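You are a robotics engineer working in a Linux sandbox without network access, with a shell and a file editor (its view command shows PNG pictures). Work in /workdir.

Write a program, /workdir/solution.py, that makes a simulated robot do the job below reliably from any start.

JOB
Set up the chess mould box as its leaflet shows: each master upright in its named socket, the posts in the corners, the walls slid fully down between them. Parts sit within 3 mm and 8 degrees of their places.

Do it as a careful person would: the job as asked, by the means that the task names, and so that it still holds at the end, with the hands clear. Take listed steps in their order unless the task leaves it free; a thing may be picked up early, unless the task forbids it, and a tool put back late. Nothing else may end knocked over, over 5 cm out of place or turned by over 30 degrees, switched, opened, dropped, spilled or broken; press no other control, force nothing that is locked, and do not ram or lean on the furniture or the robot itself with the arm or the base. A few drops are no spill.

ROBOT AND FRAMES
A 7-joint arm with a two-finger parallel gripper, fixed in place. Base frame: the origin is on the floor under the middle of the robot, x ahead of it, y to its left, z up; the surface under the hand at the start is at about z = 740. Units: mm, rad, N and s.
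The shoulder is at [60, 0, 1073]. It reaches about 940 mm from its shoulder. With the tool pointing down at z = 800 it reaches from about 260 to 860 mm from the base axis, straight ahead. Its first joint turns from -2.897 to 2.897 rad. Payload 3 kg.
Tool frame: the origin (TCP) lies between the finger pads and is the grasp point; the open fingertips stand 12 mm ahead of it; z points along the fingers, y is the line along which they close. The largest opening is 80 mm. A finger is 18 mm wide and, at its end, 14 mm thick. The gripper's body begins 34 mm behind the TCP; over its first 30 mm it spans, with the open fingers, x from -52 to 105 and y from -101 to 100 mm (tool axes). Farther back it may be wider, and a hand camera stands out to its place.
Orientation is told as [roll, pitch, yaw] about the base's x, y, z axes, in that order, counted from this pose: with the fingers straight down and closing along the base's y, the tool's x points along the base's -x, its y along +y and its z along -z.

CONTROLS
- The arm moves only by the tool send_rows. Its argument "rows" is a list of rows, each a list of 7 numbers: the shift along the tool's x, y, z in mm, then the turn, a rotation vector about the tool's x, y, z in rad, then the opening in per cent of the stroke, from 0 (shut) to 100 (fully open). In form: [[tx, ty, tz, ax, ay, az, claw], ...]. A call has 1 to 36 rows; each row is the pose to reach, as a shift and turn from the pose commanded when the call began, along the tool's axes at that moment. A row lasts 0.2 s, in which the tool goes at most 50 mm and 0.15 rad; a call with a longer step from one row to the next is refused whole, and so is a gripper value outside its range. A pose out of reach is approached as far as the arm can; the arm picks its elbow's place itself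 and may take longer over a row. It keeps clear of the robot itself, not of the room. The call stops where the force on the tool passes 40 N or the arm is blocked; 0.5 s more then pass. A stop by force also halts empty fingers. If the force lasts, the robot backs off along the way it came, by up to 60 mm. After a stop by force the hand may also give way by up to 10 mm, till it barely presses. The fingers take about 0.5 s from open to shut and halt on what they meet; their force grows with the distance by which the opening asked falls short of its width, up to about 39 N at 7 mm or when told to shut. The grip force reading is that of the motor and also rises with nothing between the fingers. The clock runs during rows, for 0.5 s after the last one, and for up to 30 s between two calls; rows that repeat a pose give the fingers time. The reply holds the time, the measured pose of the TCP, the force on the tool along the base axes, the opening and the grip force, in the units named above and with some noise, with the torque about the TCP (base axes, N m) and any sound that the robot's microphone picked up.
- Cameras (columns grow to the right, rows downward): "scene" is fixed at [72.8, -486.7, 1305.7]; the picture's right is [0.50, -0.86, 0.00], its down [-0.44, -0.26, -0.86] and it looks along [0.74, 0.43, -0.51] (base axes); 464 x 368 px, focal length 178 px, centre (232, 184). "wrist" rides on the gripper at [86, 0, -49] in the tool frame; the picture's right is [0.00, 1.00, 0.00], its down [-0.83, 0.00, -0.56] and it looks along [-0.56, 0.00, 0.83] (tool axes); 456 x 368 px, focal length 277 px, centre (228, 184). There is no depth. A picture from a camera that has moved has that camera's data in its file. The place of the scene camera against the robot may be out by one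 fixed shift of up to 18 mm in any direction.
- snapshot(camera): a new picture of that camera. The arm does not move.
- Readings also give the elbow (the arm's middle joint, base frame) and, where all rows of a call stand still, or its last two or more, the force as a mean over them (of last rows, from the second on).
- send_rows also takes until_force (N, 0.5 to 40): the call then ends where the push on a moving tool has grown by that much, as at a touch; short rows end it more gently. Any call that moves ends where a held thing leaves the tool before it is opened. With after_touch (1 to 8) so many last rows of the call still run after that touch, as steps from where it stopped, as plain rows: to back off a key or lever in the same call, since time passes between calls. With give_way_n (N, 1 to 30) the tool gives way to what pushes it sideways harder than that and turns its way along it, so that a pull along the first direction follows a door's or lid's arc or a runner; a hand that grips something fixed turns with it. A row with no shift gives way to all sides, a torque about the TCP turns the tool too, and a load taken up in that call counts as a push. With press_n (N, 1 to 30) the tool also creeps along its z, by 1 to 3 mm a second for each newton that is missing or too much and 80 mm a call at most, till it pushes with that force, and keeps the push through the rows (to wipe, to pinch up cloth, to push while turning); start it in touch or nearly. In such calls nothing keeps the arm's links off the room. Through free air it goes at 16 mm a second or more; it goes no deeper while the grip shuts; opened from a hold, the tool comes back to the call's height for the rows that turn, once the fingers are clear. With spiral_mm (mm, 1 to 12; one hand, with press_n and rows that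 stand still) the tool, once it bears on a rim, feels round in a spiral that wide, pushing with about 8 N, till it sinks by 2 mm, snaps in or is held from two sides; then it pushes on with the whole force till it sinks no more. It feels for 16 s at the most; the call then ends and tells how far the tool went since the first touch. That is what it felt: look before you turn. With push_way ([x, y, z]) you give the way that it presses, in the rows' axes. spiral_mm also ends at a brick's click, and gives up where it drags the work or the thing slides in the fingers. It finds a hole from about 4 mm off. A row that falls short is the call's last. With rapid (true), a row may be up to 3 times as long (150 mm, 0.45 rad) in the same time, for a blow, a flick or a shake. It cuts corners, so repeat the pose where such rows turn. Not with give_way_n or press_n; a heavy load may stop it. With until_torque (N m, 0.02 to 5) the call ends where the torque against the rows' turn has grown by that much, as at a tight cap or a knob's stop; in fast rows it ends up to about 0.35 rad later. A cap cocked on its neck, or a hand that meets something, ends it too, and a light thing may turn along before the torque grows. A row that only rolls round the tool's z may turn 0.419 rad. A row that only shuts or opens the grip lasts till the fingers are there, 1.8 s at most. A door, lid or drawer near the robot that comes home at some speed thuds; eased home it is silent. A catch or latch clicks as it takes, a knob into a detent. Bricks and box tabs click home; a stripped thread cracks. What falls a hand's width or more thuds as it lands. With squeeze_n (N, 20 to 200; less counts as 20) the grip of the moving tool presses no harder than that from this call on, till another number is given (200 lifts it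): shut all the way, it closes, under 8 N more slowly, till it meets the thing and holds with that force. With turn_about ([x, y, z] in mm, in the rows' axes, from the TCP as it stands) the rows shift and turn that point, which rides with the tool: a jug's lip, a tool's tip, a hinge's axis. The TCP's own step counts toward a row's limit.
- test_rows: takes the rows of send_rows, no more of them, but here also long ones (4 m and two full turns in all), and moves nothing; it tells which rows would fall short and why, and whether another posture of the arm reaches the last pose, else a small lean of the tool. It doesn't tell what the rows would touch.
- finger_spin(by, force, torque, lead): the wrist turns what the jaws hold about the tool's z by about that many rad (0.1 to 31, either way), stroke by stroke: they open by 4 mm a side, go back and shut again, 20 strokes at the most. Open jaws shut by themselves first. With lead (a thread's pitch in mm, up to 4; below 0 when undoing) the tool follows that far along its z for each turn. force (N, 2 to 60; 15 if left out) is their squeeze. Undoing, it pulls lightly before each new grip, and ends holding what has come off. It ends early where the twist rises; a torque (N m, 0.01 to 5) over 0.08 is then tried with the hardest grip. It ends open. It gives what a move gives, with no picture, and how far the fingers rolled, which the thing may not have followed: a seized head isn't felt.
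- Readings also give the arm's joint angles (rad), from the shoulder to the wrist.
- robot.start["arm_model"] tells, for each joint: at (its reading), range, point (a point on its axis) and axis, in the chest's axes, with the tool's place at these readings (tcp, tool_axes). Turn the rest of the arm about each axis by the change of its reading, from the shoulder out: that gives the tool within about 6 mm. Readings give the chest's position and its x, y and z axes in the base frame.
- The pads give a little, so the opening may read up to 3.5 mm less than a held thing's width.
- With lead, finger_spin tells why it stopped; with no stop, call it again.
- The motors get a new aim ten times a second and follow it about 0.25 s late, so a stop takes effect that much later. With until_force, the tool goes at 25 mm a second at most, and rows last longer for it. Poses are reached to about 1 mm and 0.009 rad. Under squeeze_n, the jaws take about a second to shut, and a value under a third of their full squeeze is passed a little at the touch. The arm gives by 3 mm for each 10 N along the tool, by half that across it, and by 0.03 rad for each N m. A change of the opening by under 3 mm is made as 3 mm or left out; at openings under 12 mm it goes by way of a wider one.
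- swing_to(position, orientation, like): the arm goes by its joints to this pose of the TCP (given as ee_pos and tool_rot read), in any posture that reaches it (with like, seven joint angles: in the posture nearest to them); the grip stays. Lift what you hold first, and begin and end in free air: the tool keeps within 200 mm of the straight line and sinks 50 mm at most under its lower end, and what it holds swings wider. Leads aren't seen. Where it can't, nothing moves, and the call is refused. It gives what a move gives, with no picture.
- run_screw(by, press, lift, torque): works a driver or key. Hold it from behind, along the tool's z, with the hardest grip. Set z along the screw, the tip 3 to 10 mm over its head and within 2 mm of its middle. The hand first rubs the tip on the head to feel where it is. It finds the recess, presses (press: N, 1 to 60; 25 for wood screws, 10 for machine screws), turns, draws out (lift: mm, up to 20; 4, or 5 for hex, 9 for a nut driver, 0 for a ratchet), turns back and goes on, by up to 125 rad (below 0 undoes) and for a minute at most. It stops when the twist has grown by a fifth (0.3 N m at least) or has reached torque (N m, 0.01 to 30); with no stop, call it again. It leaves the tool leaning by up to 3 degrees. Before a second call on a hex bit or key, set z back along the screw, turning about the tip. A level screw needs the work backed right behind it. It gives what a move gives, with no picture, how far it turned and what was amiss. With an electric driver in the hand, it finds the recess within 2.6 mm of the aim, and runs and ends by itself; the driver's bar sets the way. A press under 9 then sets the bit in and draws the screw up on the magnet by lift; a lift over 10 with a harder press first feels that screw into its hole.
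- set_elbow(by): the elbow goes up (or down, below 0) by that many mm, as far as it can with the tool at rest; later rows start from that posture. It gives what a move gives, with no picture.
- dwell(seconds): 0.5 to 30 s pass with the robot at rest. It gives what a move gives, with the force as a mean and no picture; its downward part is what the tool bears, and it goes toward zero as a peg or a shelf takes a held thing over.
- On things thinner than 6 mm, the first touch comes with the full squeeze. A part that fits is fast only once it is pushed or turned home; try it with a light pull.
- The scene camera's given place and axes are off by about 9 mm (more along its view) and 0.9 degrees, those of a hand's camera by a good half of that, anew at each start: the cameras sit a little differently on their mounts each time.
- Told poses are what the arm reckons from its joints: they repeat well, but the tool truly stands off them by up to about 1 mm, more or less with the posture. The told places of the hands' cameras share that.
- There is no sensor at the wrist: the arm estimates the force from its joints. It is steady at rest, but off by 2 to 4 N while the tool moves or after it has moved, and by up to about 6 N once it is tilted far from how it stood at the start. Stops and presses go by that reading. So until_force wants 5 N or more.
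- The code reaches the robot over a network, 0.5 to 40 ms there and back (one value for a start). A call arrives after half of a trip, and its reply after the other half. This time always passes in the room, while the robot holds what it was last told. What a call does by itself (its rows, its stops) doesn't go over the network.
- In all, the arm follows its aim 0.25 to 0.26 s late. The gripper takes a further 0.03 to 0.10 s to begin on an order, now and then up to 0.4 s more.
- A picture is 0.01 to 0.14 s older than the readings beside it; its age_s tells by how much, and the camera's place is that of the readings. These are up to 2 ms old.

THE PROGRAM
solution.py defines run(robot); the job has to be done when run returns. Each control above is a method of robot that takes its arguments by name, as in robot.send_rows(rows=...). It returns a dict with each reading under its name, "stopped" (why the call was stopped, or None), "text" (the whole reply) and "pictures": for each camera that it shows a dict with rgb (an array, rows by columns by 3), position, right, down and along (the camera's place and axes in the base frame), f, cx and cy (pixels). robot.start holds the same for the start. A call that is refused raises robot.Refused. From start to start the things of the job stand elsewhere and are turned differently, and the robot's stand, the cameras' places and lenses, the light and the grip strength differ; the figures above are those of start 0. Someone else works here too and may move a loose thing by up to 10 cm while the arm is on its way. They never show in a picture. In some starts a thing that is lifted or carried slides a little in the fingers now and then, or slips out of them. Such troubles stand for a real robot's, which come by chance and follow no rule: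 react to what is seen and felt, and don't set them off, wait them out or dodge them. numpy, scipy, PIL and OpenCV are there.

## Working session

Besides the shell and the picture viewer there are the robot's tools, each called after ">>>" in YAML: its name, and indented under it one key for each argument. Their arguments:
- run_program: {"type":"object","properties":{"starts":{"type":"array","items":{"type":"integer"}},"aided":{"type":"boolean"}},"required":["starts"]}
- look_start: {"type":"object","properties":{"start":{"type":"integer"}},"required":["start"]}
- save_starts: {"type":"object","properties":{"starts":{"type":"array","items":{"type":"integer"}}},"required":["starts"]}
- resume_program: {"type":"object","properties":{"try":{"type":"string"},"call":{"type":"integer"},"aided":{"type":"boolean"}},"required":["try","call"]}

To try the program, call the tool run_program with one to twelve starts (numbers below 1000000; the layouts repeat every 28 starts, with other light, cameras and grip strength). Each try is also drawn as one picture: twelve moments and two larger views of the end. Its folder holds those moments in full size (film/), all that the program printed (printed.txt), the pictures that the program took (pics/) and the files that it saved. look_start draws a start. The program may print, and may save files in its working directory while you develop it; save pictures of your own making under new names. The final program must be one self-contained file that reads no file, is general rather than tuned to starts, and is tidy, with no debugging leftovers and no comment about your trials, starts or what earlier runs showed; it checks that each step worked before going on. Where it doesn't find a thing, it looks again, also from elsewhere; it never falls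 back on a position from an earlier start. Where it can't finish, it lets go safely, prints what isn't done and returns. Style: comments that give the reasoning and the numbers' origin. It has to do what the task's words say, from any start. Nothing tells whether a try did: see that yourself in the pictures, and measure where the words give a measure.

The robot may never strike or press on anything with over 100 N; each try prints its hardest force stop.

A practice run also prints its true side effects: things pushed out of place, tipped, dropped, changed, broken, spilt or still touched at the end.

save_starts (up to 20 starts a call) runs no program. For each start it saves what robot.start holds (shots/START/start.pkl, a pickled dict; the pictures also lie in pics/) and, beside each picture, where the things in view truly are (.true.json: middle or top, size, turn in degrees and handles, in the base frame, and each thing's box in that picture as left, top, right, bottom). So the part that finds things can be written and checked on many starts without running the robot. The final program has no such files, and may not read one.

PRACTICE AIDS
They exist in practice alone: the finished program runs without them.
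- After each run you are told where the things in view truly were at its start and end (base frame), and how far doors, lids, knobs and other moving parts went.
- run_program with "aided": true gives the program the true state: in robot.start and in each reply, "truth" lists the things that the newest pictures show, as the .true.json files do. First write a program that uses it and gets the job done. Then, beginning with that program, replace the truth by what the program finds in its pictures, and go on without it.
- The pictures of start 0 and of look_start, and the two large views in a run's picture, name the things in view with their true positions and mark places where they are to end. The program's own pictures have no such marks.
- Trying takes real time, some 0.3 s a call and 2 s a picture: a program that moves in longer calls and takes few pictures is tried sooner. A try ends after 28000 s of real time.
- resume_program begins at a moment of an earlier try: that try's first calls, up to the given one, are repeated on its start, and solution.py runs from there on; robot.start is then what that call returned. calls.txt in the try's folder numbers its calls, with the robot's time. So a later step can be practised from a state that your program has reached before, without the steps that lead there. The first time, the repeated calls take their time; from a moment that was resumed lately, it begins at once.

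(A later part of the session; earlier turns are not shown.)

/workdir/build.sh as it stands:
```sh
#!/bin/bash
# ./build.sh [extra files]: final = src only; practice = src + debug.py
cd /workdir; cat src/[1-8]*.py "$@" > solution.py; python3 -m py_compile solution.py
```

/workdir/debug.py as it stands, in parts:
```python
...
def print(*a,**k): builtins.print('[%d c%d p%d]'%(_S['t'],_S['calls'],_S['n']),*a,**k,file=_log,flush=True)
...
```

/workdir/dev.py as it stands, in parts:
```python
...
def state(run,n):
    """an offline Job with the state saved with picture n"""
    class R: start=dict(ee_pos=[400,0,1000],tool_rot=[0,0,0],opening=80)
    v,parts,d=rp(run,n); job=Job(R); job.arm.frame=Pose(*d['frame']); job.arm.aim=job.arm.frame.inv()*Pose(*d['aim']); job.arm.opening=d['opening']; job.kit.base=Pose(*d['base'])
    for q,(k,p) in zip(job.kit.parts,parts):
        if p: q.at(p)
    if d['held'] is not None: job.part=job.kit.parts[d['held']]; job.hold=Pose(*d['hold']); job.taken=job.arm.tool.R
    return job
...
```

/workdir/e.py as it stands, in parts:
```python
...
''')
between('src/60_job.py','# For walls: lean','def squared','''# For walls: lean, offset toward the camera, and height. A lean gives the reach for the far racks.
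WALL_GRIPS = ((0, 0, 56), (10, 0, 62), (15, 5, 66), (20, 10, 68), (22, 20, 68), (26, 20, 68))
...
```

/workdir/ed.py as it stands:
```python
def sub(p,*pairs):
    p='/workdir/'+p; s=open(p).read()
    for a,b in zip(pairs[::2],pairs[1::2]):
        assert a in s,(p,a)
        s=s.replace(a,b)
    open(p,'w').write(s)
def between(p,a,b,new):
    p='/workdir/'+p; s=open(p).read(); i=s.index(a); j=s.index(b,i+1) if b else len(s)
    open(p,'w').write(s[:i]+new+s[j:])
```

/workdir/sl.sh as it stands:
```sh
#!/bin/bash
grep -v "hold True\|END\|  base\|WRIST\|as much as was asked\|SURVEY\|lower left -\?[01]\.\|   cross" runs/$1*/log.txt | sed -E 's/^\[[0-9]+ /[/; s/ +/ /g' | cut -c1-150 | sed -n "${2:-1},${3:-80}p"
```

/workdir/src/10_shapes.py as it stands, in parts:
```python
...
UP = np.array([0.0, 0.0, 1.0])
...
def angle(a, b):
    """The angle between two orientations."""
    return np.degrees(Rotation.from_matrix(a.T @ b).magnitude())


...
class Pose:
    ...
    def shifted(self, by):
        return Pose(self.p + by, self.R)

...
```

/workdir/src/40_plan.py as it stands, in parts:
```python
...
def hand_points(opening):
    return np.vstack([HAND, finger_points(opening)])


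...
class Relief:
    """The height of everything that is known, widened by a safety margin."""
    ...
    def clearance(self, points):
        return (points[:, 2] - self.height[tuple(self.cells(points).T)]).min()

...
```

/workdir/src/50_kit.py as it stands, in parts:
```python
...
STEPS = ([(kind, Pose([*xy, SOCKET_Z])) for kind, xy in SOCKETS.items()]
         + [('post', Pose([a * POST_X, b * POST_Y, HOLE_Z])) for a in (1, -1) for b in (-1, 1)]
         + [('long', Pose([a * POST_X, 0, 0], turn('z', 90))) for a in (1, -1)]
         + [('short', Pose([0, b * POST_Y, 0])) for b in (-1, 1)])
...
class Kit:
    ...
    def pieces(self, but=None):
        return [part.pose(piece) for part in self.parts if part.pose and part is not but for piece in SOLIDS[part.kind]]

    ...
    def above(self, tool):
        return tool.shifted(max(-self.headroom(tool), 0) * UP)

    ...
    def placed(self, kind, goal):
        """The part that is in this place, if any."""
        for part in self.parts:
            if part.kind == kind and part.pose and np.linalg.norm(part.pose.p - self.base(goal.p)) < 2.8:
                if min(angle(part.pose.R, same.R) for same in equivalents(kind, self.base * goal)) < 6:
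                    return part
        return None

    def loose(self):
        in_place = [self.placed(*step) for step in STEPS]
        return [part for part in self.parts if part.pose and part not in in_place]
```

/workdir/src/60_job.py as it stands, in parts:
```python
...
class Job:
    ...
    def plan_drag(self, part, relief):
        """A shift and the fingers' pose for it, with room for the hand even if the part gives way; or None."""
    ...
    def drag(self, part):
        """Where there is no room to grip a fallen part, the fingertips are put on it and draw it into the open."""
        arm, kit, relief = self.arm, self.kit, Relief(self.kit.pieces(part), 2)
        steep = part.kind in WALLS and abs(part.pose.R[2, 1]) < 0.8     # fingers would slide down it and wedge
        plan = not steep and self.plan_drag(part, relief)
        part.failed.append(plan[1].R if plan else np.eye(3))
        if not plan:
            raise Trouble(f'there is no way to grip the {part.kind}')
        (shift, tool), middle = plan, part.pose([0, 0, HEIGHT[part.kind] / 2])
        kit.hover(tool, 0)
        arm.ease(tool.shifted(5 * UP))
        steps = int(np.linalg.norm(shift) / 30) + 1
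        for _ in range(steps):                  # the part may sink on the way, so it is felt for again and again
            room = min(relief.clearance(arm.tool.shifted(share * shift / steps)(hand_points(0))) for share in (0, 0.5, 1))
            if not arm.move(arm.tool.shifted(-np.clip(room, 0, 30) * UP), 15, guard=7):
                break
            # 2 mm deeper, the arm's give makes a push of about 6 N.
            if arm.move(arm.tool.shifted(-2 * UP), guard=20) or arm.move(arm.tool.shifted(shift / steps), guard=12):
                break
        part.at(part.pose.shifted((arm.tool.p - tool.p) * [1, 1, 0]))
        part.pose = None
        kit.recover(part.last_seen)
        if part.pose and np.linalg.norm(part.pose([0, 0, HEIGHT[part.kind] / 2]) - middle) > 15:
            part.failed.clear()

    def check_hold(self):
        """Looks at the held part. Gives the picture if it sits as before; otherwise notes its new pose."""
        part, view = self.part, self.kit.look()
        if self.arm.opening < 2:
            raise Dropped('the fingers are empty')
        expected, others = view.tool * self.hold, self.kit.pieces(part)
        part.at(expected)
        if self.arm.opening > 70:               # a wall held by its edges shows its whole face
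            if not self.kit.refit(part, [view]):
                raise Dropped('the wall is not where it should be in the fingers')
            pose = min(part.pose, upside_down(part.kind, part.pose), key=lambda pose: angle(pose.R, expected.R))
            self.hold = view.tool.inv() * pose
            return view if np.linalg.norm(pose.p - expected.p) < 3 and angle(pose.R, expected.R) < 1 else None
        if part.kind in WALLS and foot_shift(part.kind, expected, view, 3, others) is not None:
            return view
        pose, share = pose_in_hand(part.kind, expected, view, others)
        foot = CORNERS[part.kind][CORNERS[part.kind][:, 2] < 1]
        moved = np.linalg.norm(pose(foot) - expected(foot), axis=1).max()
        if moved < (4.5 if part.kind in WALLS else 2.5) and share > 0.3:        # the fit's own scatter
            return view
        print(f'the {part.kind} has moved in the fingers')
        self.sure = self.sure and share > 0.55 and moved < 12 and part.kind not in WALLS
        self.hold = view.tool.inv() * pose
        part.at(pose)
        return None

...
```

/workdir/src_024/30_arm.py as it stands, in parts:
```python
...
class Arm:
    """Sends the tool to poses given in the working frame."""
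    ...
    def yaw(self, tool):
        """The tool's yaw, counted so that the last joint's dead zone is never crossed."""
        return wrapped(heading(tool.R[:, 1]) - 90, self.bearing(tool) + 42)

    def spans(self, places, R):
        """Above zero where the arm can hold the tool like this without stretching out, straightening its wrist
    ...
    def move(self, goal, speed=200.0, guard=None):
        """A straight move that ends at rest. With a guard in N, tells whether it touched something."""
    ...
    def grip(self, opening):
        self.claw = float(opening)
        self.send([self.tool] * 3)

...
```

```bash
cd /workdir && ./sl.sh 026 1 110
```

```text
[c0 p0] PICK long [ 0.8 -270.8 -16. ] y-0.0 t0.8
[c7 p3] gripped 4.8 yaw -0 tilt 0 q0.88 d[-1.1 0.2 -0. ] (true-est [ 1.5 0.5 -0. ] y0 t0)
[c14 p3] SCENARIO drop long 0.15 [-131.5 -232.6 -10. ] y-0.1 t9.0
[c17 p3] harness; looking again
[c27 p7] seek long [-152. -303.8 -16.4] y163.9 t87.9 (true-est [ 0.1 1.4 -0.1] y-179 t91)
[c27 p7] PICK long [ 0.1 -325.6 -16. ] y0.3 t0.2
[c34 p10] gripped 4.8 yaw -0 tilt 0 q0.78 d[-0.6 -0. -0. ] (true-est [ 1.7 0.4 -0. ] y0 t0)
[c47 p10] SCENARIO drop long 0.6 [ 107.8 -165.6 -8.4] y-90.0 t9.0
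[c50 p10] harness; looking again
[c60 p14] seek long [ 56.6 -160.5 -1.9] y81.6 t92.9 (true-est [ 0.4 0.6 -1.1] y-179 t89)
[c60 p14] PICK long [-152. -303.8 -16.4] y163.9 t87.9
[c72 p18] hold False q0.97 d[-0.2 -0.9 -1.2] at [-153. -307. -18.] (true-est [0.2 1.5 0.6] y-179 t91)
[c72 p18] gripped 77.0 yaw -16 tilt 6 q0.97 d[-0.2 -0.9 -1.2] (true-est [0.2 1.5 0.6] y-179 t91)
[c72 p18] SETDOWN [-153.1 -306.8 -18.1] y163.7 t86.4
[c72 p18] lean [-17. 100.2 57.9] y-90.0 t90.0 tool yaw 92 tilt 73
[c74 p19] hold False q0.94 d[0.3 1. 1.6] at [-153. -306. -8.] (true-est [-0.1 0.4 1.5] y-179 t91)
[c74 p19] SETDOWN [-153. -305.8 -8.2] y163.7 t89.1
[c74 p19] lean [-17. 100.2 57.9] y-90.0 t90.0 tool yaw 89 tilt 73
[c81 p22] hold False q0.95 d[-0.5 -0.7 -1.4] at [-178. -131. -1.] (true-est [0.4 1.3 0.9] y-179 t92)
[c81 p22] SETDOWN [-177.7 -130.7 -1. ] y163.7 t87.0
[c81 p22] lean [-17. 100.2 57.9] y-90.0 t90.0 tool yaw 91 tilt 73
[c84 p23] hold False q0.96 d[0.5 0.4 1. ] at [-186. -74. -3.] (true-est [-0.7 0.7 1.4] y-179 t92)
[c84 p23] SETDOWN [-185.8 -74.1 -3.5] y163.7 t88.4
[c84 p23] lean [-17. 100.2 57.9] y-90.0 t90.0 tool yaw 89 tilt 73
[c93 p27] hold False q0.92 d[-0. 0.6 1. ] at [-202. 48. 67.] (true-est [-0.5 -0. 0.4] y-179 t92)
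[c93 p27] SETDOWN [-202.5 47.6 66.8] y163.5 t90.3
[c93 p27] lean [-17. 100.2 57.9] y-90.0 t90.0 tool yaw 88 tilt 73
[c95 p28] hold False q0.93 d[0.1 1.5 2.3] at [-191. 48. 70.] (true-est [ 0.6 -1.4 0.5] y179 t91)
[c95 p28] SETDOWN [-191.3 47.7 70.4] y-174.7 t94.2
[c95 p28] lean [-17. 100.2 57.9] y-90.0 t90.0 tool yaw 84 tilt 73
[c103 p31] hold False q0.95 d[-0.1 -2.6 -1.4] at [-170. 56. 73.] (true-est [0.7 0.6 0.3] y179 t91)
[c103 p31] SETDOWN [-169.5 56.4 72.7] y-131.7 t90.0
[c103 p31] lean [-17. 100.1 57.9] y-90.0 t90.0 tool yaw 88 tilt 72
[c112 p34] hold False q0.93 d[ 0.4 -0.7 -0.1] at [-154. 80. 66.] (true-est [ 0.2 1. -0. ] y-178 t90)
[c112 p34] SETDOWN [-154.2 80.4 66. ] y-90.1 t89.9
[c112 p34] lean [-17. 100.1 57.9] y-90.0 t90.0 tool yaw 89 tilt 73
[c125 p38] lower left -3.0
[c135 p42] PICK long [-17.6 95.7 56.7] y-92.2 t90.0
[c142 p44] gripped 4.8 yaw -2 tilt 48 q0.73 d[-0.5 0.1 0. ] (true-est [ 1.5 1.1 -0.7] y-179 t90)
[c142 p44] SETDOWN [-18.5 95.9 56.7] y-91.9 t90.0
[c142 p44] spot [-156. 92. -25.] y-82.2 t0.3 tool yaw 98 tilt 42
[c148 p46] the long has moved in the fingers
[c148 p46] hold False q0.92 d[ 0.3 -0. 4.2] at [-180. 99. 76.] (true-est [-0.5 0.9 -0.2] y-4 t90)
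[c148 p46] SETDOWN [-180.4 99.4 75.6] y177.6 t87.7
[c148 p46] spot [-192. 104. -25.] y-122.1 t0.7 tool yaw 58 tilt 40
[c163 p52] the long has moved in the fingers
[c163 p52] hold False q0.84 d[0.5 0.6 0.7] at [-193. 108. 56.] (true-est [-1.2 -0.2 -2.6] y-179 t2)
[c163 p52] SETDOWN [-192.9 108.2 55.6] y-121.9 t2.2
[c163 p52] spot [-192. 104. -25.] y-122.0 t1.0 tool yaw 58 tilt 38
[c225 p76] DONE True long q0.93 d[ 0.3 -0. 0.1] (true-est [ 0.4 1.7 -0. ] y-179 t0)
[c225 p76] DRAG long [ 56.6 -160.5 -1.9] y81.6 t92.9
[c232 p76] the arm fell short; looking again
[c242 p80] seek long [ 139.6 -186.9 -5. ] y-98.1 t88.1 (true-est [-0.3 1.2 -2.3] y0 t89)
[c242 p80] DRAG long [ 139.6 -186.9 -5. ] y-98.1 t88.1
[c247 p80] stop: stopped in row 1: the force on the tool passed its limit at 40 N (the readings are from after the stop); the commanded pose is now th
[c247 p80] stopped in row 1: the force on the tool passed its limit at 40 N (the readings are from after the stop); the commanded pose is now the meas
[c254 p83] DRAG long [ 140.1 -188.5 -12.4] y-97.6 t84.2
[c254 p83] there is no way to grip the long; looking again
[c262 p87] DRAG long [ 139.9 -188.1 -12.8] y-97.6 t83.6
[c262 p87] there is no way to grip the long; looking again
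[c270 p91] DRAG long [ 139.5 -188. -13.5] y-97.4 t83.2
[c270 p91] there is no way to grip the long; looking again
[c278 p95] DRAG long [ 139.5 -188. -13.5] y-97.4 t83.2
[c278 p95] there is no way to grip the long; looking again
[c286 p99] DRAG long [ 139.5 -188. -13.5] y-97.4 t83.2
[c286 p99] there is no way to grip the long; looking again
[c294 p103] DRAG long [ 139.5 -188. -13.5] y-97.4 t83.2
[c294 p103] there is no way to grip the long; looking again
[c302 p107] DRAG long [ 139.5 -188. -13.5] y-97.4 t83.2
[c302 p107] there is no way to grip the long; looking again
[c310 p111] DRAG long [ 139.5 -188. -13.5] y-97.4 t83.2
[c310 p111] there is no way to grip the long; looking again
[c318 p115] DRAG long [ 139.5 -188. -13.5] y-97.4 t83.2
[c318 p115] there is no way to grip the long; looking again
[c324 p118] DRAG long [ 139.5 -188. -13.5] y-97.4 t83.2
[c324 p118] there is no way to grip the long; looking again
[c330 p121] DRAG long [ 139.5 -188. -13.5] y-97.4 t83.2
[c330 p121] there is no way to grip the long; looking again
[c330 p121] giving up: practice limit
[c330 p121] not done: long, short, short
[c330 p121] real 546 s, cpu 75 s
```

```bash
cd /workdir && grep -E "c2(2[5-9]|3[0-3]|4[2-9]) " runs/026_start14/log.txt | cut -c1-520; sed -n '546,554p;563,570p' runs/026_start14/calls.txt; cat > ta.py <<'E'
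from dev import *
for n,p in ((76,None),(80,None)):
    job=state('026',n+1) ; part=[p for p in job.kit.parts if p.kind=='long' and p not in [job.kit.placed(*s) for s in STEPS]][0]
    if n==76: job=state('026',76); part=[p for p in job.kit.loose() if p.kind=='long' and p.pose.tilt>45][0]
    rel=Relief(job.kit.pieces(part),2)
    shift,tool=job.plan_drag(part,rel)
    print(part.pose.p,shift,tool.p,job.arm.yaw(tool),tool.tilt,rel.clearance(tool(hand_points(0))),job.arm.spans(tool.p,tool.R),job.arm.spans(job.kit.above(tool).p,tool.R),job.kit.above(tool).p,job.arm.spans(tool.p+shift,tool.R))
E
python3 ta.py
```

```text
[889 c225 p76]    base q0.59 d[-0.2 -0.6  0. ] [-0.7 -1.5  0. ] y-0.3 t0.0
[889 c225 p76]    DONE True long q0.93 d[ 0.3 -0.   0.1]  (true-est [ 0.4  1.7 -0. ] y-179 t0)
[889 c225 p76] DRAG long [  56.6 -160.5   -1.9] y81.6 t92.9
[900 c228 p76]       stop: stopped in row 7: the force on the tool changed by as much as was asked; th [-1.5, -0.8, 2.6] 0.0
[904 c231 p76]       stop: stopped in row 4: the force on the tool changed by as much as was asked; th [0.6, -0.7, 1.2] 0.0
[905 c232 p76] the arm fell short; looking again
[921 c242 p80]    seek long [ 139.6 -186.9   -5. ] y-98.1 t88.1  (true-est [-0.3  1.2 -2.3] y0 t89)
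[921 c242 p80] DRAG long [ 139.6 -186.9   -5. ] y-98.1 t88.1
[934 c245 p80]       stop: stopped in row 6: the force on the tool changed by as much as was asked; th [-0.9, -0.6, 0.5] 0.0
[936 c247 p80]       stop: stopped in row 1: the force on the tool passed its limit at 40 N (the readings are from after the stop); the commanded pose is now the measured one [-2.1, 0.2, 0.9] 0.0
[936 c247 p80] stopped in row 1: the force on the tool passed its limit at 40 N (the readings are from after the stop); the commanded pose is now the measured one; looking again
546 889.5 s snapshot
547 893.7 s send_rows
548 898.3 s send_rows
549 900.2 s send_rows
550 901.4 s send_rows
551 902.9 s send_rows
552 904.2 s send_rows
553 905.4 s send_rows
554 907.7 s send_rows
563 921.7 s snapshot
564 927.6 s send_rows
565 932.6 s send_rows
566 934.3 s send_rows
567 935.4 s send_rows
568 936.5 s send_rows
569 938.8 s send_rows
570 941.5 s send_rows
[  56.6  -160.55   -1.88] [  7.76 -28.98   0.  ] [ 103.46 -109.53   19.31] 0.0 180.0 23.312392234802246 33.79190281934361 38.161878426803426 [ 103.46 -109.53  114.  ] 21.292836416071054
[ 139.56 -186.89   -5.02] [ -0. -40.   0.] [ 119.97 -241.83   10.7 ] 0.0 160.0 12.347785234451296 21.52491651091009 30.838960182356857 [ 119.97 -241.83  116.49] 1.4156310776636474
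```

```bash
cd /workdir && cat > x1.py <<'E'

def run(robot):
    arm=Arm(robot); r0=robot.send_rows
    def sr(**k):
        l=r0(**k); print({a:b for a,b in k.items() if a!='rows'},len(k['rows']),np.round(k['rows'][-1],2),'->',l['ee_pos'],l['tool_rot'],l['contact_force'],l['ft_torque'],np.round(l['joint angles'],2),(l['stopped'] or '')[:60]); return l
    class R: send_rows=staticmethod(sr)
    arm.robot=R
    print(robot.start['text'][:900])
    arm.grip(0)
    for step in ([0,0,-1],[0,0,-1],[0,-3,0],[0,-3,0],[0,-5,0],[0,-10,0],[0,-10,0]):
        try: arm.move(arm.tool.shifted(step),guard=12)
        except Trouble as t: print(t)
E
./build.sh x1.py
```

```text
(no output)
```

>>> resume_program:
  try: "026_start14"
  call: 566

```text
start 14: the program ran to its end; ended at 944 s after 8 calls; force stops 0; side effects: none; picture: runs/027_start14/film.png
truly, at the start (base frame, mm): blue bishop master middle [660.0, 90.0, 775.0], turned -90.0 degrees; white king master middle [662.0, 142.0, 782.0], turned 71.0 degrees; red queen master middle [651.0, 12.0, 779.0], turned -64.0 degrees; green rook master middle [585.0, 90.0, 771.0], turned -90.0 degrees; grey pawn master middle [585.0, 25.0, 768.0], turned -90.0 degrees; yellow knight master middle [585.0, 155.0, 774.0], turned -90.0 degrees; slotted corner post middle [745.0, 15.0, 793.0], turned -90.0 degrees; slotted corner post middle [745.0, 70.0, 793.0], turned -90.0 degrees; slotted corner post middle [745.0, 125.0, 793.0], turned -90.0 degrees; slotted corner post middle [745.0, 180.0, 793.0], turned -90.0 degrees; long mould wall middle [660.0, -460.0, 788.0], turned 0.0 degrees; long mould wall middle [660.0, -405.0, 788.0], turned 0.0 degrees; short mould wall middle [660.0, -350.0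, 788.0], turned 0.0 degrees; short mould wall middle [660.0, -295.0, 788.0], turned 0.0 degrees
truly, at the end (base frame, mm): long mould wall middle [762.0, -318.0, 751.0], turned -99.0 degrees; short mould wall middle [658.0, -350.0, 788.0], turned 0.0 degrees; chess mould parts board middle [685.0, -135.0, 750.0], turned -90.0 degrees; chess mould leaflet middle [983.0, -164.0, 873.0], turned -91.0 degrees
time_s: 934.3
ee_pos: [779.9, -377.7, 772.7]
tool_rot: [0.0, -0.345, -0.002]
contact_force: [-0.9, -0.6, 0.5]
ft_torque: [-0.29, -0.2, 0.12]
opening: 0.0
gripper_force: 20.6
joint angles: [2.094, -1.429, -2.183, 1.066, -1.054, 0.784, -0.164]
elbow: [278.0, -242.9, 1070.0]
joints allow a turn about the tool's z of: [2.618, -3.491]
chest position: [-0.0, 0.1, 1073.0]
chest axes: [[1.0, 0.0, 0.0], [0.0, 1.0, 0.0], [0.0, 0.0, 1.0]]
stopped in row 6: the force on the tool changed by as much as was asked; the commanded pose now lies on the row's line, as far along as the tool got
{} 3 [0. 0. 0. 0. 0. 0. 0.] -> [779.2, -377.0, 772.6] [-0.002, -0.347, -0.002] [-1.1, -1.2, 1.0] [-0.2, -0.19, 0.18] [ 2.09 -1.43 -2.18  1.08 -1.06  0.78 -0.16] 
{'until_force': 12} 3 [0.34 0.   0.94 0.   0.   0.   0.  ] -> [779.1, -377.0, 772.6] [0.0, -0.347, -0.002] [-1.1, -0.8, 3.2] [-0.17, -0.18, 0.2] [ 2.09 -1.43 -2.18  1.08 -1.06  0.78 -0.16] 
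{'until_force': 12} 3 [0.34 0.   0.94 0.   0.   0.   0.  ] -> [779.1, -377.0, 772.5] [0.0, -0.347, -0.002] [-1.5, -0.5, 5.0] [-0.14, -0.17, 0.18] [ 2.09 -1.43 -2.18  1.08 -1.06  0.78 -0.16] 
{'until_force': 12} 3 [-0.01 -3.    0.    0.    0.    0.    0.  ] -> [778.7, -379.8, 771.0] [0.0, -0.345, 0.0] [-1.1, 1.2, 1.0] [-0.23, -0.06, 0.13] [ 2.09 -1.44 -2.18  1.06 -1.05  0.78 -0.17] 
{'until_force': 12} 3 [-0. -3.  0.  0.  0.  0.  0.] -> [779.6, -383.3, 771.0] [-0.002, -0.347, -0.002] [-0.5, 0.4, -0.6] [-0.27, -0.12, 0.07] [ 2.1  -1.44 -2.18  1.04 -1.05  0.79 -0.18] 
{'until_force': 12} 3 [-0.01 -5.    0.01  0.    0.    0.    0.  ] -> [779.5, -388.3, 770.7] [-0.002, -0.347, 0.0] [-2.4, -0.4, -1.5] [-0.12, -0.31, 0.04] [ 2.1  -1.45 -2.18  1.02 -1.04  0.8  -0.2 ] 
{'until_force': 12} 3 [ -0.01 -10.     0.01   0.     0.     0.     0.  ] -> [778.7, -398.1, 770.7] [-0.002, -0.347, -0.002] [-2.5, -1.2, -0.2] [-0.11, -0.32, 0.22] [ 2.11 -1.46 -2.17  0.98 -1.03  0.81 -0.23] 
{'until_force': 12} 3 [ -0.01 -10.     0.02   0.     0.     0.     0.  ] -> [778.7, -407.8, 770.5] [-0.002, -0.347, -0.002] [-1.3, 0.5, 0.2] [-0.41, -0.12, -0.12] [ 2.12 -1.48 -2.16  0.93 -1.02  0.83 -0.26]
```

```bash
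cd /workdir && cut -c1-330 runs/027_start14/printed.txt
```

```text
time_s: 934.3
ee_pos: [779.9, -377.7, 772.7]
tool_rot: [0.0, -0.345, -0.002]
contact_force: [-0.9, -0.6, 0.5]
ft_torque: [-0.29, -0.2, 0.12]
opening: 0.0
gripper_force: 20.6
joint angles: [2.094, -1.429, -2.183, 1.066, -1.054, 0.784, -0.164]
elbow: [278.0, -242.9, 1070.0]
joints allow a turn about the tool's z of: [2.618, -3.491]
chest position: [-0.0, 0.1, 1073.0]
chest axes: [[1.0, 0.0, 0.0], [0.0, 1.0, 0.0], [0.0, 0.0, 1.0]]
stopped in row 6: the force on the tool changed by as much as was asked; the commanded pose now lies on the row's line, as far along as the tool got
{} 3 [0. 0. 0. 0. 0. 0. 0.] -> [779.2, -377.0, 772.6] [-0.002, -0.347, -0.002] [-1.1, -1.2, 1.0] [-0.2, -0.19, 0.18] [ 2.09 -1.43 -2.18  1.08 -1.06  0.78 -0.16] 
{'until_force': 12} 3 [0.34 0.   0.94 0.   0.   0.   0.  ] -> [779.1, -377.0, 772.6] [0.0, -0.347, -0.002] [-1.1, -0.8, 3.2] [-0.17, -0.18, 0.2] [ 2.09 -1.43 -2.18  1.08 -1.06  0.78 -0.16] 
{'until_force': 12} 3 [0.34 0.   0.94 0.   0.   0.   0.  ] -> [779.1, -377.0, 772.5] [0.0, -0.347, -0.002] [-1.5, -0.5, 5.0] [-0.14, -0.17, 0.18] [ 2.09 -1.43 -2.18  1.08 -1.06  0.78 -0.16] 
{'until_force': 12} 3 [-0.01 -3.    0.    0.    0.    0.    0.  ] -> [778.7, -379.8, 771.0] [0.0, -0.345, 0.0] [-1.1, 1.2, 1.0] [-0.23, -0.06, 0.13] [ 2.09 -1.44 -2.18  1.06 -1.05  0.78 -0.17] 
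{'until_force': 12} 3 [-0. -3.  0.  0.  0.  0.  0.] -> [779.6, -383.3, 771.0] [-0.002, -0.347, -0.002] [-0.5, 0.4, -0.6] [-0.27, -0.12, 0.07] [ 2.1  -1.44 -2.18  1.04 -1.05  0.79 -0.18] 
{'until_force': 12} 3 [-0.01 -5.    0.01  0.    0.    0.    0.  ] -> [779.5, -388.3, 770.7] [-0.002, -0.347, 0.0] [-2.4, -0.4, -1.5] [-0.12, -0.31, 0.04] [ 2.1  -1.45 -2.18  1.02 -1.04  0.8  -0.2 ] 
{'until_force': 12} 3 [ -0.01 -10.     0.01   0.     0.     0.     0.  ] -> [778.7, -398.1, 770.7] [-0.002, -0.347, -0.002] [-2.5, -1.2, -0.2] [-0.11, -0.32, 0.22] [ 2.11 -1.46 -2.17  0.98 -1.03  0.81 -0.23] 
{'until_force': 12} 3 [ -0.01 -10.     0.02   0.     0.     0.     0.  ] -> [778.7, -407.8, 770.5] [-0.002, -0.347, -0.002] [-1.3, 0.5, 0.2] [-0.41, -0.12, -0.12] [ 2.12 -1.48 -2.16  0.93 -1.02  0.83 -0.26] 
```

```bash
cd /workdir && python3 - <<'E'
from ed import *
J='src/60_job.py'
sub(J,"return view if np.linalg.norm(pose.p - expected.p) < 3 and angle(pose.R, expected.R) < 1 else None","return view if np.linalg.norm(pose.p - expected.p) < 5 and angle(pose.R, expected.R) < 5 else None",
"""            # 2 mm deeper, the arm's give makes a push of about 6 N.
            if arm.move(arm.tool.shifted(-2 * UP), guard=20) or arm.move(arm.tool.shifted(shift / steps), guard=12):
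""","""            # A millimetre deeper, the arm's give makes a push of about 4 N.
            if arm.move(arm.tool.shifted(-1.2 * UP), guard=9) or arm.move(arm.tool.shifted(shift / steps), 15, guard=9):
""")
E
./build.sh debug.py
```

```text
(no output)
```

>>> run_program:
  starts: [100,101,102,103,104,105,106,107,108,109]
  aided: true

```text
start 100: the program ran to its end; ended at 824 s after 544 calls; force stops 0; side effects: none; picture: runs/028_start100/film.png
truly, at the start (base frame, mm): blue bishop master middle [509.0, 495.0, 775.0], turned -45.0 degrees; white king master middle [486.0, 542.0, 782.0], turned -177.0 degrees; red queen master middle [555.0, 449.0, 779.0], turned -45.0 degrees; green rook master middle [456.0, 442.0, 771.0], turned -45.0 degrees; grey pawn master middle [502.0, 396.0, 768.0], turned -45.0 degrees; yellow knight master middle [410.0, 488.0, 774.0], turned -45.0 degrees; slotted corner post middle [622.0, 502.0, 793.0], turned -45.0 degrees; slotted corner post middle [583.0, 541.0, 793.0], turned -45.0 degrees; slotted corner post middle [544.0, 580.0, 793.0], turned -45.0 degrees; slotted corner post middle [506.0, 619.0, 793.0], turned -45.0 degrees; long mould wall middle [898.0, 106.0, 788.0], turned 45.0 degrees; long mould wall middle [859.0, 145.0, 788.0], turned 45.0 degrees; short mould wall middle [820.0, 184.0, 788.0], turned 45.0 degrees; short mould wall middle [781.0, 223.0, 788.0], turned 45.0 degrees; mould base middle [668.0, 336.0, 757.0], turned -45.0 degrees; chess mould parts board middle [686.0, 354.0, 750.0], turned -45.0 degrees
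truly, at the end (base frame, mm): blue bishop master middle [651.0, 384.0, 786.0], turned -79.0 degrees; white king master middle [685.0, 352.0, 793.0], turned 136.0 degrees; red queen master middle [717.0, 320.0, 790.0], turned -43.0 degrees; green rook master middle [621.0, 353.0, 782.0], turned -46.0 degrees; grey pawn master middle [653.0, 321.0, 779.0], turned -44.0 degrees; yellow knight master middle [686.0, 289.0, 785.0], turned -45.0 degrees; slotted corner post middle [766.0, 318.0, 797.0], turned 44.0 degrees; slotted corner post middle [650.0, 433.0, 797.0], turned 46.0 degrees; slotted corner post middle [687.0, 238.0, 797.0], turned -134.0 degrees; slotted corner post middle [571.0, 354.0, 797.0], turned -45.0 degrees; long mould wall middle [629.0, 297.0, 804.0], turned -44.0 degrees; long mould wall middle [708.0, 377.0, 804.0], turned -45.0 degrees; short mould wall middle [610.0, 394.0, 804.0], turned 45.0 degrees; short mould wall middle [727.0, 279.0, 804.0], turned 45.0 degrees; mould base middle [668.0, 336.0, 757.0], turned -45.0 degrees; chess mould parts board middle [686.0, 354.0, 750.0], turned -45.0 degrees

start 101: the program ran to its end; ended at 725 s after 345 calls; force stops 0; side effects: none; picture: runs/028_start101/film.png
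truly, at the start (base frame, mm): blue bishop master middle [660.0, 40.0, 775.0], turned -90.0 degrees; white king master middle [660.0, 105.0, 782.0], turned -90.0 degrees; red queen master middle [658.0, -14.0, 779.0], turned -91.0 degrees; green rook master middle [585.0, 40.0, 771.0], turned -90.0 degrees; grey pawn master middle [585.0, -25.0, 768.0], turned -90.0 degrees; yellow knight master middle [585.0, 105.0, 774.0], turned -90.0 degrees; slotted corner post middle [745.0, -35.0, 793.0], turned -90.0 degrees; slotted corner post middle [745.0, 20.0, 793.0], turned -90.0 degrees; slotted corner post middle [745.0, 75.0, 793.0], turned -90.0 degrees; slotted corner post middle [745.0, 130.0, 793.0], turned -90.0 degrees; long mould wall middle [660.0, -510.0, 788.0], turned 0.0 degrees; long mould wall middle [660.0, -455.0, 788.0], turned 0.0 degrees; short mould wall middle [660.0, -400.0, 788.0], turned 0.0 degrees; short mould wall middle [660.0, -345.0, 788.0], turned 0.0 degrees; mould base middle [660.0, -185.0, 757.0], turned -90.0 degrees; chess mould parts board middle [685.0, -185.0, 750.0], turned -90.0 degrees
truly, at the end (base frame, mm): blue bishop master middle [683.0, -138.0, 786.0], turned -59.0 degrees; white king master middle [683.0, -185.0, 793.0], turned -92.0 degrees; red queen master middle [683.0, -231.0, 790.0], turned -89.0 degrees; green rook master middle [585.0, 40.0, 771.0], turned -90.0 degrees; grey pawn master middle [585.0, -25.0, 768.0], turned -90.0 degrees; yellow knight master middle [588.0, 98.0, 774.0], turned -80.0 degrees; slotted corner post middle [745.0, -35.0, 793.0], turned -90.0 degrees; slotted corner post middle [745.0, 20.0, 793.0], turned -90.0 degrees; slotted corner post middle [745.0, 75.0, 793.0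], turned -90.0 degrees; slotted corner post middle [745.0, 130.0, 793.0], turned -90.0 degrees; long mould wall middle [660.0, -510.0, 788.0], turned 0.0 degrees; long mould wall middle [660.0, -455.0, 788.0], turned 0.0 degrees; short mould wall middle [660.0, -400.0, 788.0], turned 0.0 degrees; short mould wall middle [660.0, -345.0, 788.0], turned 0.0 degrees

start 102: the program ran to its end; ended at 1079 s after 714 calls; force stops 0; side effects: none; picture: runs/028_start102/film.png
truly, at the start (base frame, mm): blue bishop master middle [403.0, 601.0, 775.0], turned -45.0 degrees; white king master middle [357.0, 647.0, 782.0], turned -45.0 degrees; red queen master middle [449.0, 555.0, 779.0], turned -45.0 degrees; green rook master middle [350.0, 548.0, 771.0], turned -45.0 degrees; grey pawn master middle [382.0, 513.0, 768.0], turned 84.0 degrees; yellow knight master middle [304.0, 594.0, 774.0], turned -45.0 degrees; slotted corner post middle [516.0, 608.0, 793.0], turned -45.0 degrees; slotted corner post middle [477.0, 647.0, 793.0], turned -45.0 degrees; slotted corner post middle [438.0, 686.0, 793.0], turned -45.0 degrees; slotted corner post middle [400.0, 725.0, 793.0], turned -45.0 degrees; long mould wall middle [792.0, 212.0, 788.0], turned 45.0 degrees; long mould wall middle [753.0, 251.0, 788.0], turned 45.0 degrees; short mould wall middle [714.0, 290.0, 788.0], turned 45.0 degrees; short mould wall middle [675.0, 329.0, 788.0], turned 45.0 degrees; mould base middle [562.0, 442.0, 757.0], turned -45.0 degrees; chess mould parts board middle [580.0, 460.0, 750.0], turned -45.0 degrees
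truly, at the end (base frame, mm): blue bishop master middle [545.0, 491.0, 786.0], turned -20.0 degrees; white king master middle [578.0, 458.0, 793.0], turned -47.0 degrees; red queen master middle [611.0, 425.0, 790.0], turned -44.0 degrees; green rook master middle [515.0, 459.0, 782.0], turned -50.0 degrees; grey pawn master middle [547.0, 427.0, 779.0], turned 86.0 degrees; yellow knight master middle [580.0, 394.0, 785.0], turned -45.0 degrees; slotted corner post middle [660.0, 423.0, 797.0], turned 45.0 degrees; slotted corner post middle [544.0, 539.0, 797.0], turned -135.0 degrees; slotted corner post middle [581.0, 344.0, 797.0], turned -135.0 degrees; slotted corner post middle [465.0, 460.0, 797.0], turned -45.0 degrees; long mould wall middle [523.0, 402.0, 804.0], turned -45.0 degrees; long mould wall middle [602.0, 482.0, 804.0], turned -45.0 degrees; short mould wall middle [505.0, 500.0, 804.0], turned 45.0 degrees; short mould wall middle [621.0, 384.0, 804.0], turned 45.0 degrees; mould base middle [562.0, 442.0, 757.0], turned -45.0 degrees; chess mould parts board middle [580.0, 460.0, 750.0], turned -45.0 degrees

start 103: the program ran to its end; ended at 915 s after 625 calls; force stops 0; side effects: none; picture: runs/028_start103/film.png
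truly, at the start (base frame, mm): blue bishop master middle [438.0, 566.0, 775.0], turned -45.0 degrees; white king master middle [392.0, 612.0, 782.0], turned -45.0 degrees; red queen master middle [501.0, 525.0, 779.0], turned 140.0 degrees; green rook master middle [367.0, 503.0, 771.0], turned 134.0 degrees; grey pawn master middle [431.0, 467.0, 768.0], turned -45.0 degrees; slotted corner post middle [552.0, 573.0, 793.0], turned -45.0 degrees; slotted corner post middle [513.0, 612.0, 793.0], turned -45.0 degrees; slotted corner post middle [474.0, 651.0, 793.0], turned -45.0 degrees; slotted corner post middle [435.0, 689.0, 793.0], turned -45.0 degrees; long mould wall middle [827.0, 177.0, 788.0], turned 45.0 degrees; long mould wall middle [788.0, 216.0, 788.0], turned 45.0 degrees; short mould wall middle [750.0, 255.0, 788.0], turned 45.0 degrees; short mould wall middle [711.0, 293.0, 788.0], turned 45.0 degrees; mould base middle [598.0, 407.0, 757.0], turned -45.0 degrees; chess mould parts board middle [615.0, 424.0, 750.0], turned -45.0 degrees
truly, at the end (base frame, mm): blue bishop master middle [582.0, 454.0, 786.0], turned -79.0 degrees; white king master middle [614.0, 422.0, 793.0], turned 138.0 degrees; red queen master middle [647.0, 389.0, 790.0], turned 145.0 degrees; green rook master middle [550.0, 423.0, 782.0], turned 136.0 degrees; grey pawn master middle [583.0, 391.0, 779.0], turned -48.0 degrees; yellow knight master middle [615.0, 358.0, 785.0], turned -45.0 degrees; slotted corner post middle [696.0, 387.0, 797.0], turned 45.0 degrees; slotted corner post middle [580.0, 503.0, 797.0], turned 46.0 degrees; slotted corner post middle [616.0, 308.0, 797.0], turned -135.0 degrees; slotted corner post middle [500.0, 424.0, 797.0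], turned -45.0 degrees; long mould wall middle [558.0, 366.0, 804.0], turned -45.0 degrees; long mould wall middle [638.0, 446.0, 804.0], turned -45.0 degrees; short mould wall middle [541.0, 464.0, 804.0], turned 45.0 degrees; short mould wall middle [656.0, 347.0, 804.0], turned 45.0 degrees; mould base middle [598.0, 406.0, 757.0], turned -45.0 degrees; chess mould parts board middle [615.0, 424.0, 750.0], turned -45.0 degrees

start 104: the program ran to its end; ended at 859 s after 571 calls; force stops 0; side effects: none; picture: runs/028_start104/film.png
truly, at the start (base frame, mm): blue bishop master middle [660.0, 40.0, 775.0], turned -90.0 degrees; white king master middle [651.0, 107.0, 782.0], turned -104.0 degrees; red queen master middle [660.0, -25.0, 779.0], turned -90.0 degrees; green rook master middle [585.0, 40.0, 771.0], turned -90.0 degrees; grey pawn master middle [575.0, -10.0, 768.0], turned 29.0 degrees; yellow knight master middle [585.0, 105.0, 774.0], turned -90.0 degrees; slotted corner post middle [745.0, -35.0, 793.0], turned -90.0 degrees; slotted corner post middle [745.0, 20.0, 793.0], turned -90.0 degrees; slotted corner post middle [745.0, 75.0, 793.0], turned -90.0 degrees; slotted corner post middle [745.0, 130.0, 793.0], turned -90.0 degrees; long mould wall middle [660.0, -510.0, 788.0], turned 0.0 degrees; long mould wall middle [660.0, -455.0, 788.0], turned 0.0 degrees; short mould wall middle [660.0, -400.0, 788.0], turned 0.0 degrees; short mould wall middle [660.0, -345.0, 788.0], turned 0.0 degrees
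truly, at the end (base frame, mm): blue bishop master middle [682.0, -140.0, 786.0], turned -57.0 degrees; white king master middle [682.0, -186.0, 793.0], turned -86.0 degrees; red queen master middle [682.0, -232.0, 790.0], turned -95.0 degrees; green rook master middle [638.0, -140.0, 782.0], turned -95.0 degrees; grey pawn master middle [639.0, -186.0, 779.0], turned 33.0 degrees; yellow knight master middle [638.0, -231.0, 785.0], turned -90.0 degrees; slotted corner post middle [715.0, -267.0, 797.0], turned -180.0 degrees; slotted corner post middle [716.0, -103.0, 797.0], turned -179.0 degrees; slotted corner post middle [603.0, -268.0, 797.0], turned -180.0 degrees; slotted corner post middle [604.0, -103.0, 797.0], turned -90.0 degrees; long mould wall middle [604.0, -185.0, 804.0], turned -90.0 degrees; long mould wall middle [715.0, -185.0, 804.0], turned -90.0 degrees; short mould wall middle [660.0, -104.0, 804.0], turned 0.0 degrees; short mould wall middle [659.0, -268.0, 804.0], turned 0.0 degrees; mould base middle [660.0, -186.0, 757.0], turned -90.0 degrees; chess mould parts board middle [685.0, -185.0, 750.0], turned -90.0 degrees

start 105: the program ran to its end; ended at 953 s after 621 calls; force stops 0; side effects: none; picture: runs/028_start105/film.png
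truly, at the start (base frame, mm): blue bishop master middle [660.0, 140.0, 775.0], turned -90.0 degrees; white king master middle [671.0, 191.0, 782.0], turned -31.0 degrees; red queen master middle [660.0, 75.0, 779.0], turned -90.0 degrees; green rook master middle [585.0, 140.0, 771.0], turned -90.0 degrees; grey pawn master middle [594.0, 59.0, 768.0], turned 61.0 degrees; yellow knight master middle [601.0, 193.0, 774.0], turned 43.0 degrees; slotted corner post middle [745.0, 65.0, 793.0], turned -90.0 degrees; slotted corner post middle [745.0, 120.0, 793.0], turned -90.0 degrees; slotted corner post middle [745.0, 175.0, 793.0], turned -90.0 degrees; slotted corner post middle [745.0, 230.0, 793.0], turned -90.0 degrees; long mould wall middle [660.0, -410.0, 788.0], turned 0.0 degrees; long mould wall middle [660.0, -355.0, 788.0], turned 0.0 degrees; short mould wall middle [660.0, -300.0, 788.0], turned 0.0 degrees; short mould wall middle [660.0, -245.0, 788.0], turned 0.0 degrees
truly, at the end (base frame, mm): blue bishop master middle [682.0, -39.0, 786.0], turned -119.0 degrees; white king master middle [683.0, -85.0, 793.0], turned -92.0 degrees; red queen master middle [683.0, -131.0, 790.0], turned -73.0 degrees; green rook master middle [638.0, -39.0, 782.0], turned -89.0 degrees; grey pawn master middle [639.0, -85.0, 779.0], turned 69.0 degrees; yellow knight master middle [639.0, -131.0, 785.0], turned -90.0 degrees; slotted corner post middle [716.0, -167.0, 797.0], turned -180.0 degrees; slotted corner post middle [716.0, -3.0, 797.0], turned -180.0 degrees; slotted corner post middle [604.0, -167.0, 797.0], turned 0.0 degrees; slotted corner post middle [604.0, -3.0, 797.0], turned -90.0 degrees; long mould wall middle [603.0, -85.0, 804.0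], turned -90.0 degrees; long mould wall middle [716.0, -86.0, 804.0], turned -90.0 degrees; short mould wall middle [660.0, -4.0, 804.0], turned 0.0 degrees; short mould wall middle [660.0, -168.0, 804.0], turned 0.0 degrees; mould base middle [660.0, -85.0, 757.0], turned -90.0 degrees; chess mould parts board middle [685.0, -85.0, 750.0], turned -90.0 degrees

start 106: the program ran to its end; ended at 874 s after 587 calls; force stops 0; side effects: none; picture: runs/028_start106/film.png
truly, at the start (base frame, mm): blue bishop master middle [438.0, 566.0, 775.0], turned -45.0 degrees; white king master middle [392.0, 612.0, 782.0], turned -45.0 degrees; red queen master middle [484.0, 520.0, 779.0], turned -45.0 degrees; green rook master middle [364.0, 520.0, 771.0], turned 22.0 degrees; grey pawn master middle [431.0, 467.0, 768.0], turned -45.0 degrees; yellow knight master middle [339.0, 559.0, 774.0], turned -45.0 degrees; slotted corner post middle [552.0, 573.0, 793.0], turned -45.0 degrees; slotted corner post middle [513.0, 612.0, 793.0], turned -45.0 degrees; slotted corner post middle [474.0, 651.0, 793.0], turned -45.0 degrees; slotted corner post middle [435.0, 689.0, 793.0], turned -45.0 degrees; long mould wall middle [827.0, 177.0, 788.0], turned 45.0 degrees; long mould wall middle [788.0, 216.0, 788.0], turned 45.0 degrees; short mould wall middle [750.0, 255.0, 788.0], turned 45.0 degrees; short mould wall middle [711.0, 293.0, 788.0], turned 45.0 degrees
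truly, at the end (base frame, mm): blue bishop master middle [580.0, 455.0, 786.0], turned -76.0 degrees; white king master middle [613.0, 423.0, 793.0], turned -42.0 degrees; red queen master middle [646.0, 390.0, 790.0], turned -35.0 degrees; green rook master middle [550.0, 424.0, 782.0], turned 26.0 degrees; grey pawn master middle [582.0, 391.0, 779.0], turned -47.0 degrees; yellow knight master middle [614.0, 359.0, 785.0], turned -45.0 degrees; slotted corner post middle [695.0, 388.0, 797.0], turned 45.0 degrees; slotted corner post middle [579.0, 504.0, 797.0], turned -135.0 degrees; slotted corner post middle [615.0, 309.0, 797.0], turned -135.0 degrees; slotted corner post middle [499.0, 425.0, 797.0], turned -45.0 degrees; long mould wall middle [557.0, 367.0, 804.0], turned -45.0 degrees; long mould wall middle [636.0, 446.0, 804.0], turned -45.0 degrees; short mould wall middle [539.0, 464.0, 804.0], turned 45.0 degrees; short mould wall middle [655.0, 349.0, 804.0], turned 45.0 degrees; mould base middle [597.0, 406.0, 757.0], turned -45.0 degrees; chess mould parts board middle [615.0, 424.0, 750.0], turned -45.0 degrees

start 107: the program ran to its end; ended at 922 s after 626 calls; force stops 0; side effects: none; picture: runs/028_start107/film.png
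truly, at the start (base frame, mm): blue bishop master middle [660.0, -10.0, 775.0], turned -90.0 degrees; white king master middle [660.0, 55.0, 782.0], turned -90.0 degrees; red queen master middle [660.0, -75.0, 779.0], turned -90.0 degrees; green rook master middle [585.0, -10.0, 771.0], turned -90.0 degrees; grey pawn master middle [585.0, -75.0, 768.0], turned -90.0 degrees; yellow knight master middle [568.0, 49.0, 774.0], turned 35.0 degrees; slotted corner post middle [745.0, -85.0, 793.0], turned -90.0 degrees; slotted corner post middle [745.0, -30.0, 793.0], turned -90.0 degrees; slotted corner post middle [745.0, 25.0, 793.0], turned -90.0 degrees; slotted corner post middle [745.0, 80.0, 793.0], turned -90.0 degrees; long mould wall middle [660.0, -560.0, 788.0], turned 0.0 degrees; long mould wall middle [660.0, -505.0, 788.0], turned 0.0 degrees; short mould wall middle [660.0, -450.0, 788.0], turned 0.0 degrees; short mould wall middle [660.0, -395.0, 788.0], turned 0.0 degrees; mould base middle [660.0, -235.0, 757.0], turned -90.0 degrees; chess mould parts board middle [685.0, -235.0, 750.0], turned -90.0 degrees
truly, at the end (base frame, mm): blue bishop master middle [682.0, -189.0, 786.0], turned -120.0 degrees; white king master middle [683.0, -234.0, 793.0], turned -91.0 degrees; red queen master middle [682.0, -281.0, 790.0], turned -93.0 degrees; green rook master middle [638.0, -188.0, 782.0], turned -92.0 degrees; grey pawn master middle [638.0, -234.0, 779.0], turned -92.0 degrees; yellow knight master middle [638.0, -280.0, 785.0], turned -89.0 degrees; slotted corner post middle [715.0, -316.0, 797.0], turned 0.0 degrees; slotted corner post middle [716.0, -152.0, 797.0], turned 180.0 degrees; slotted corner post middle [603.0, -316.0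, 797.0], turned 180.0 degrees; slotted corner post middle [603.0, -152.0, 797.0], turned -90.0 degrees; long mould wall middle [603.0, -234.0, 804.0], turned -90.0 degrees; long mould wall middle [716.0, -234.0, 804.0], turned -90.0 degrees; short mould wall middle [659.0, -152.0, 804.0], turned 0.0 degrees; short mould wall middle [659.0, -316.0, 804.0], turned 0.0 degrees; mould base middle [659.0, -235.0, 757.0], turned -90.0 degrees; chess mould parts board middle [685.0, -235.0, 750.0], turned -90.0 degrees

start 108: the program ran to its end; ended at 976 s after 665 calls; force stops 0; side effects: none; picture: runs/028_start108/film.png
truly, at the start (base frame, mm): blue bishop master middle [660.0, 40.0, 775.0], turned -90.0 degrees; white king master middle [675.0, 119.0, 782.0], turned 32.0 degrees; red queen master middle [660.0, -25.0, 779.0], turned -90.0 degrees; green rook master middle [585.0, 40.0, 771.0], turned -90.0 degrees; grey pawn master middle [585.0, -25.0, 768.0], turned -90.0 degrees; yellow knight master middle [582.0, 117.0, 774.0], turned 60.0 degrees; slotted corner post middle [745.0, -35.0, 793.0], turned -90.0 degrees; slotted corner post middle [745.0, 20.0, 793.0], turned -90.0 degrees; slotted corner post middle [745.0, 75.0, 793.0], turned -90.0 degrees; slotted corner post middle [745.0, 130.0, 793.0], turned -90.0 degrees; long mould wall middle [660.0, -510.0, 788.0], turned 0.0 degrees; long mould wall middle [660.0, -455.0, 788.0], turned 0.0 degrees; short mould wall middle [660.0, -400.0, 788.0], turned 0.0 degrees; short mould wall middle [660.0, -345.0, 788.0], turned 0.0 degrees
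truly, at the end (base frame, mm): blue bishop master middle [683.0, -140.0, 786.0], turned -58.0 degrees; white king master middle [683.0, -186.0, 793.0], turned 88.0 degrees; red queen master middle [683.0, -231.0, 790.0], turned -86.0 degrees; green rook master middle [639.0, -139.0, 782.0], turned -90.0 degrees; grey pawn master middle [639.0, -185.0, 779.0], turned -89.0 degrees; yellow knight master middle [639.0, -232.0, 785.0], turned -90.0 degrees; slotted corner post middle [717.0, -267.0, 797.0], turned 180.0 degrees; slotted corner post middle [717.0, -103.0, 797.0], turned 0.0 degrees; slotted corner post middle [604.0, -267.0, 797.0], turned -180.0 degrees; slotted corner post middle [605.0, -103.0, 797.0], turned -90.0 degrees; long mould wall middle [605.0, -185.0, 804.0], turned -90.0 degrees; long mould wall middle [717.0, -185.0, 804.0], turned -90.0 degrees; short mould wall middle [661.0, -104.0, 804.0], turned 0.0 degrees; short mould wall middle [661.0, -267.0, 804.0], turned 0.0 degrees; mould base middle [661.0, -185.0, 757.0], turned -90.0 degrees; chess mould parts board middle [685.0, -185.0, 750.0], turned -90.0 degrees

start 109: the program ran to its end; ended at 839 s after 560 calls; force stops 0; side effects: none; picture: runs/028_start109/film.png
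truly, at the start (base frame, mm): blue bishop master middle [660.0, 40.0, 775.0], turned -90.0 degrees; white king master middle [675.0, 111.0, 782.0], turned 81.0 degrees; red queen master middle [660.0, -25.0, 779.0], turned -90.0 degrees; green rook master middle [585.0, 40.0, 771.0], turned -90.0 degrees; grey pawn master middle [585.0, -25.0, 768.0], turned -90.0 degrees; yellow knight master middle [585.0, 105.0, 774.0], turned -90.0 degrees; slotted corner post middle [745.0, -35.0, 793.0], turned -90.0 degrees; slotted corner post middle [745.0, 20.0, 793.0], turned -90.0 degrees; slotted corner post middle [745.0, 75.0, 793.0], turned -90.0 degrees; slotted corner post middle [745.0, 130.0, 793.0], turned -90.0 degrees; long mould wall middle [660.0, -510.0, 788.0], turned 0.0 degrees; long mould wall middle [660.0, -455.0, 788.0], turned 0.0 degrees; short mould wall middle [660.0, -400.0, 788.0], turned 0.0 degrees; short mould wall middle [660.0, -345.0, 788.0], turned 0.0 degrees; mould base middle [660.0, -185.0, 757.0], turned -90.0 degrees
truly, at the end (base frame, mm): blue bishop master middle [683.0, -138.0, 786.0], turned -122.0 degrees; white king master middle [683.0, -184.0, 793.0], turned 89.0 degrees; red queen master middle [683.0, -231.0, 790.0], turned -95.0 degrees; green rook master middle [639.0, -138.0, 782.0], turned -90.0 degrees; grey pawn master middle [639.0, -185.0, 779.0], turned -94.0 degrees; yellow knight master middle [639.0, -230.0, 785.0], turned -90.0 degrees; slotted corner post middle [716.0, -267.0, 797.0], turned -179.0 degrees; slotted corner post middle [716.0, -102.0, 797.0], turned 180.0 degrees; slotted corner post middle [604.0, -266.0, 797.0], turned 180.0 degrees; slotted corner post middle [604.0, -102.0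, 797.0], turned -90.0 degrees; long mould wall middle [604.0, -184.0, 804.0], turned -90.0 degrees; long mould wall middle [716.0, -184.0, 804.0], turned -90.0 degrees; short mould wall middle [661.0, -103.0, 804.0], turned 0.0 degrees; short mould wall middle [660.0, -267.0, 804.0], turned 0.0 degrees; mould base middle [660.0, -185.0, 757.0], turned -90.0 degrees; chess mould parts board middle [685.0, -185.0, 750.0], turned -90.0 degrees
```

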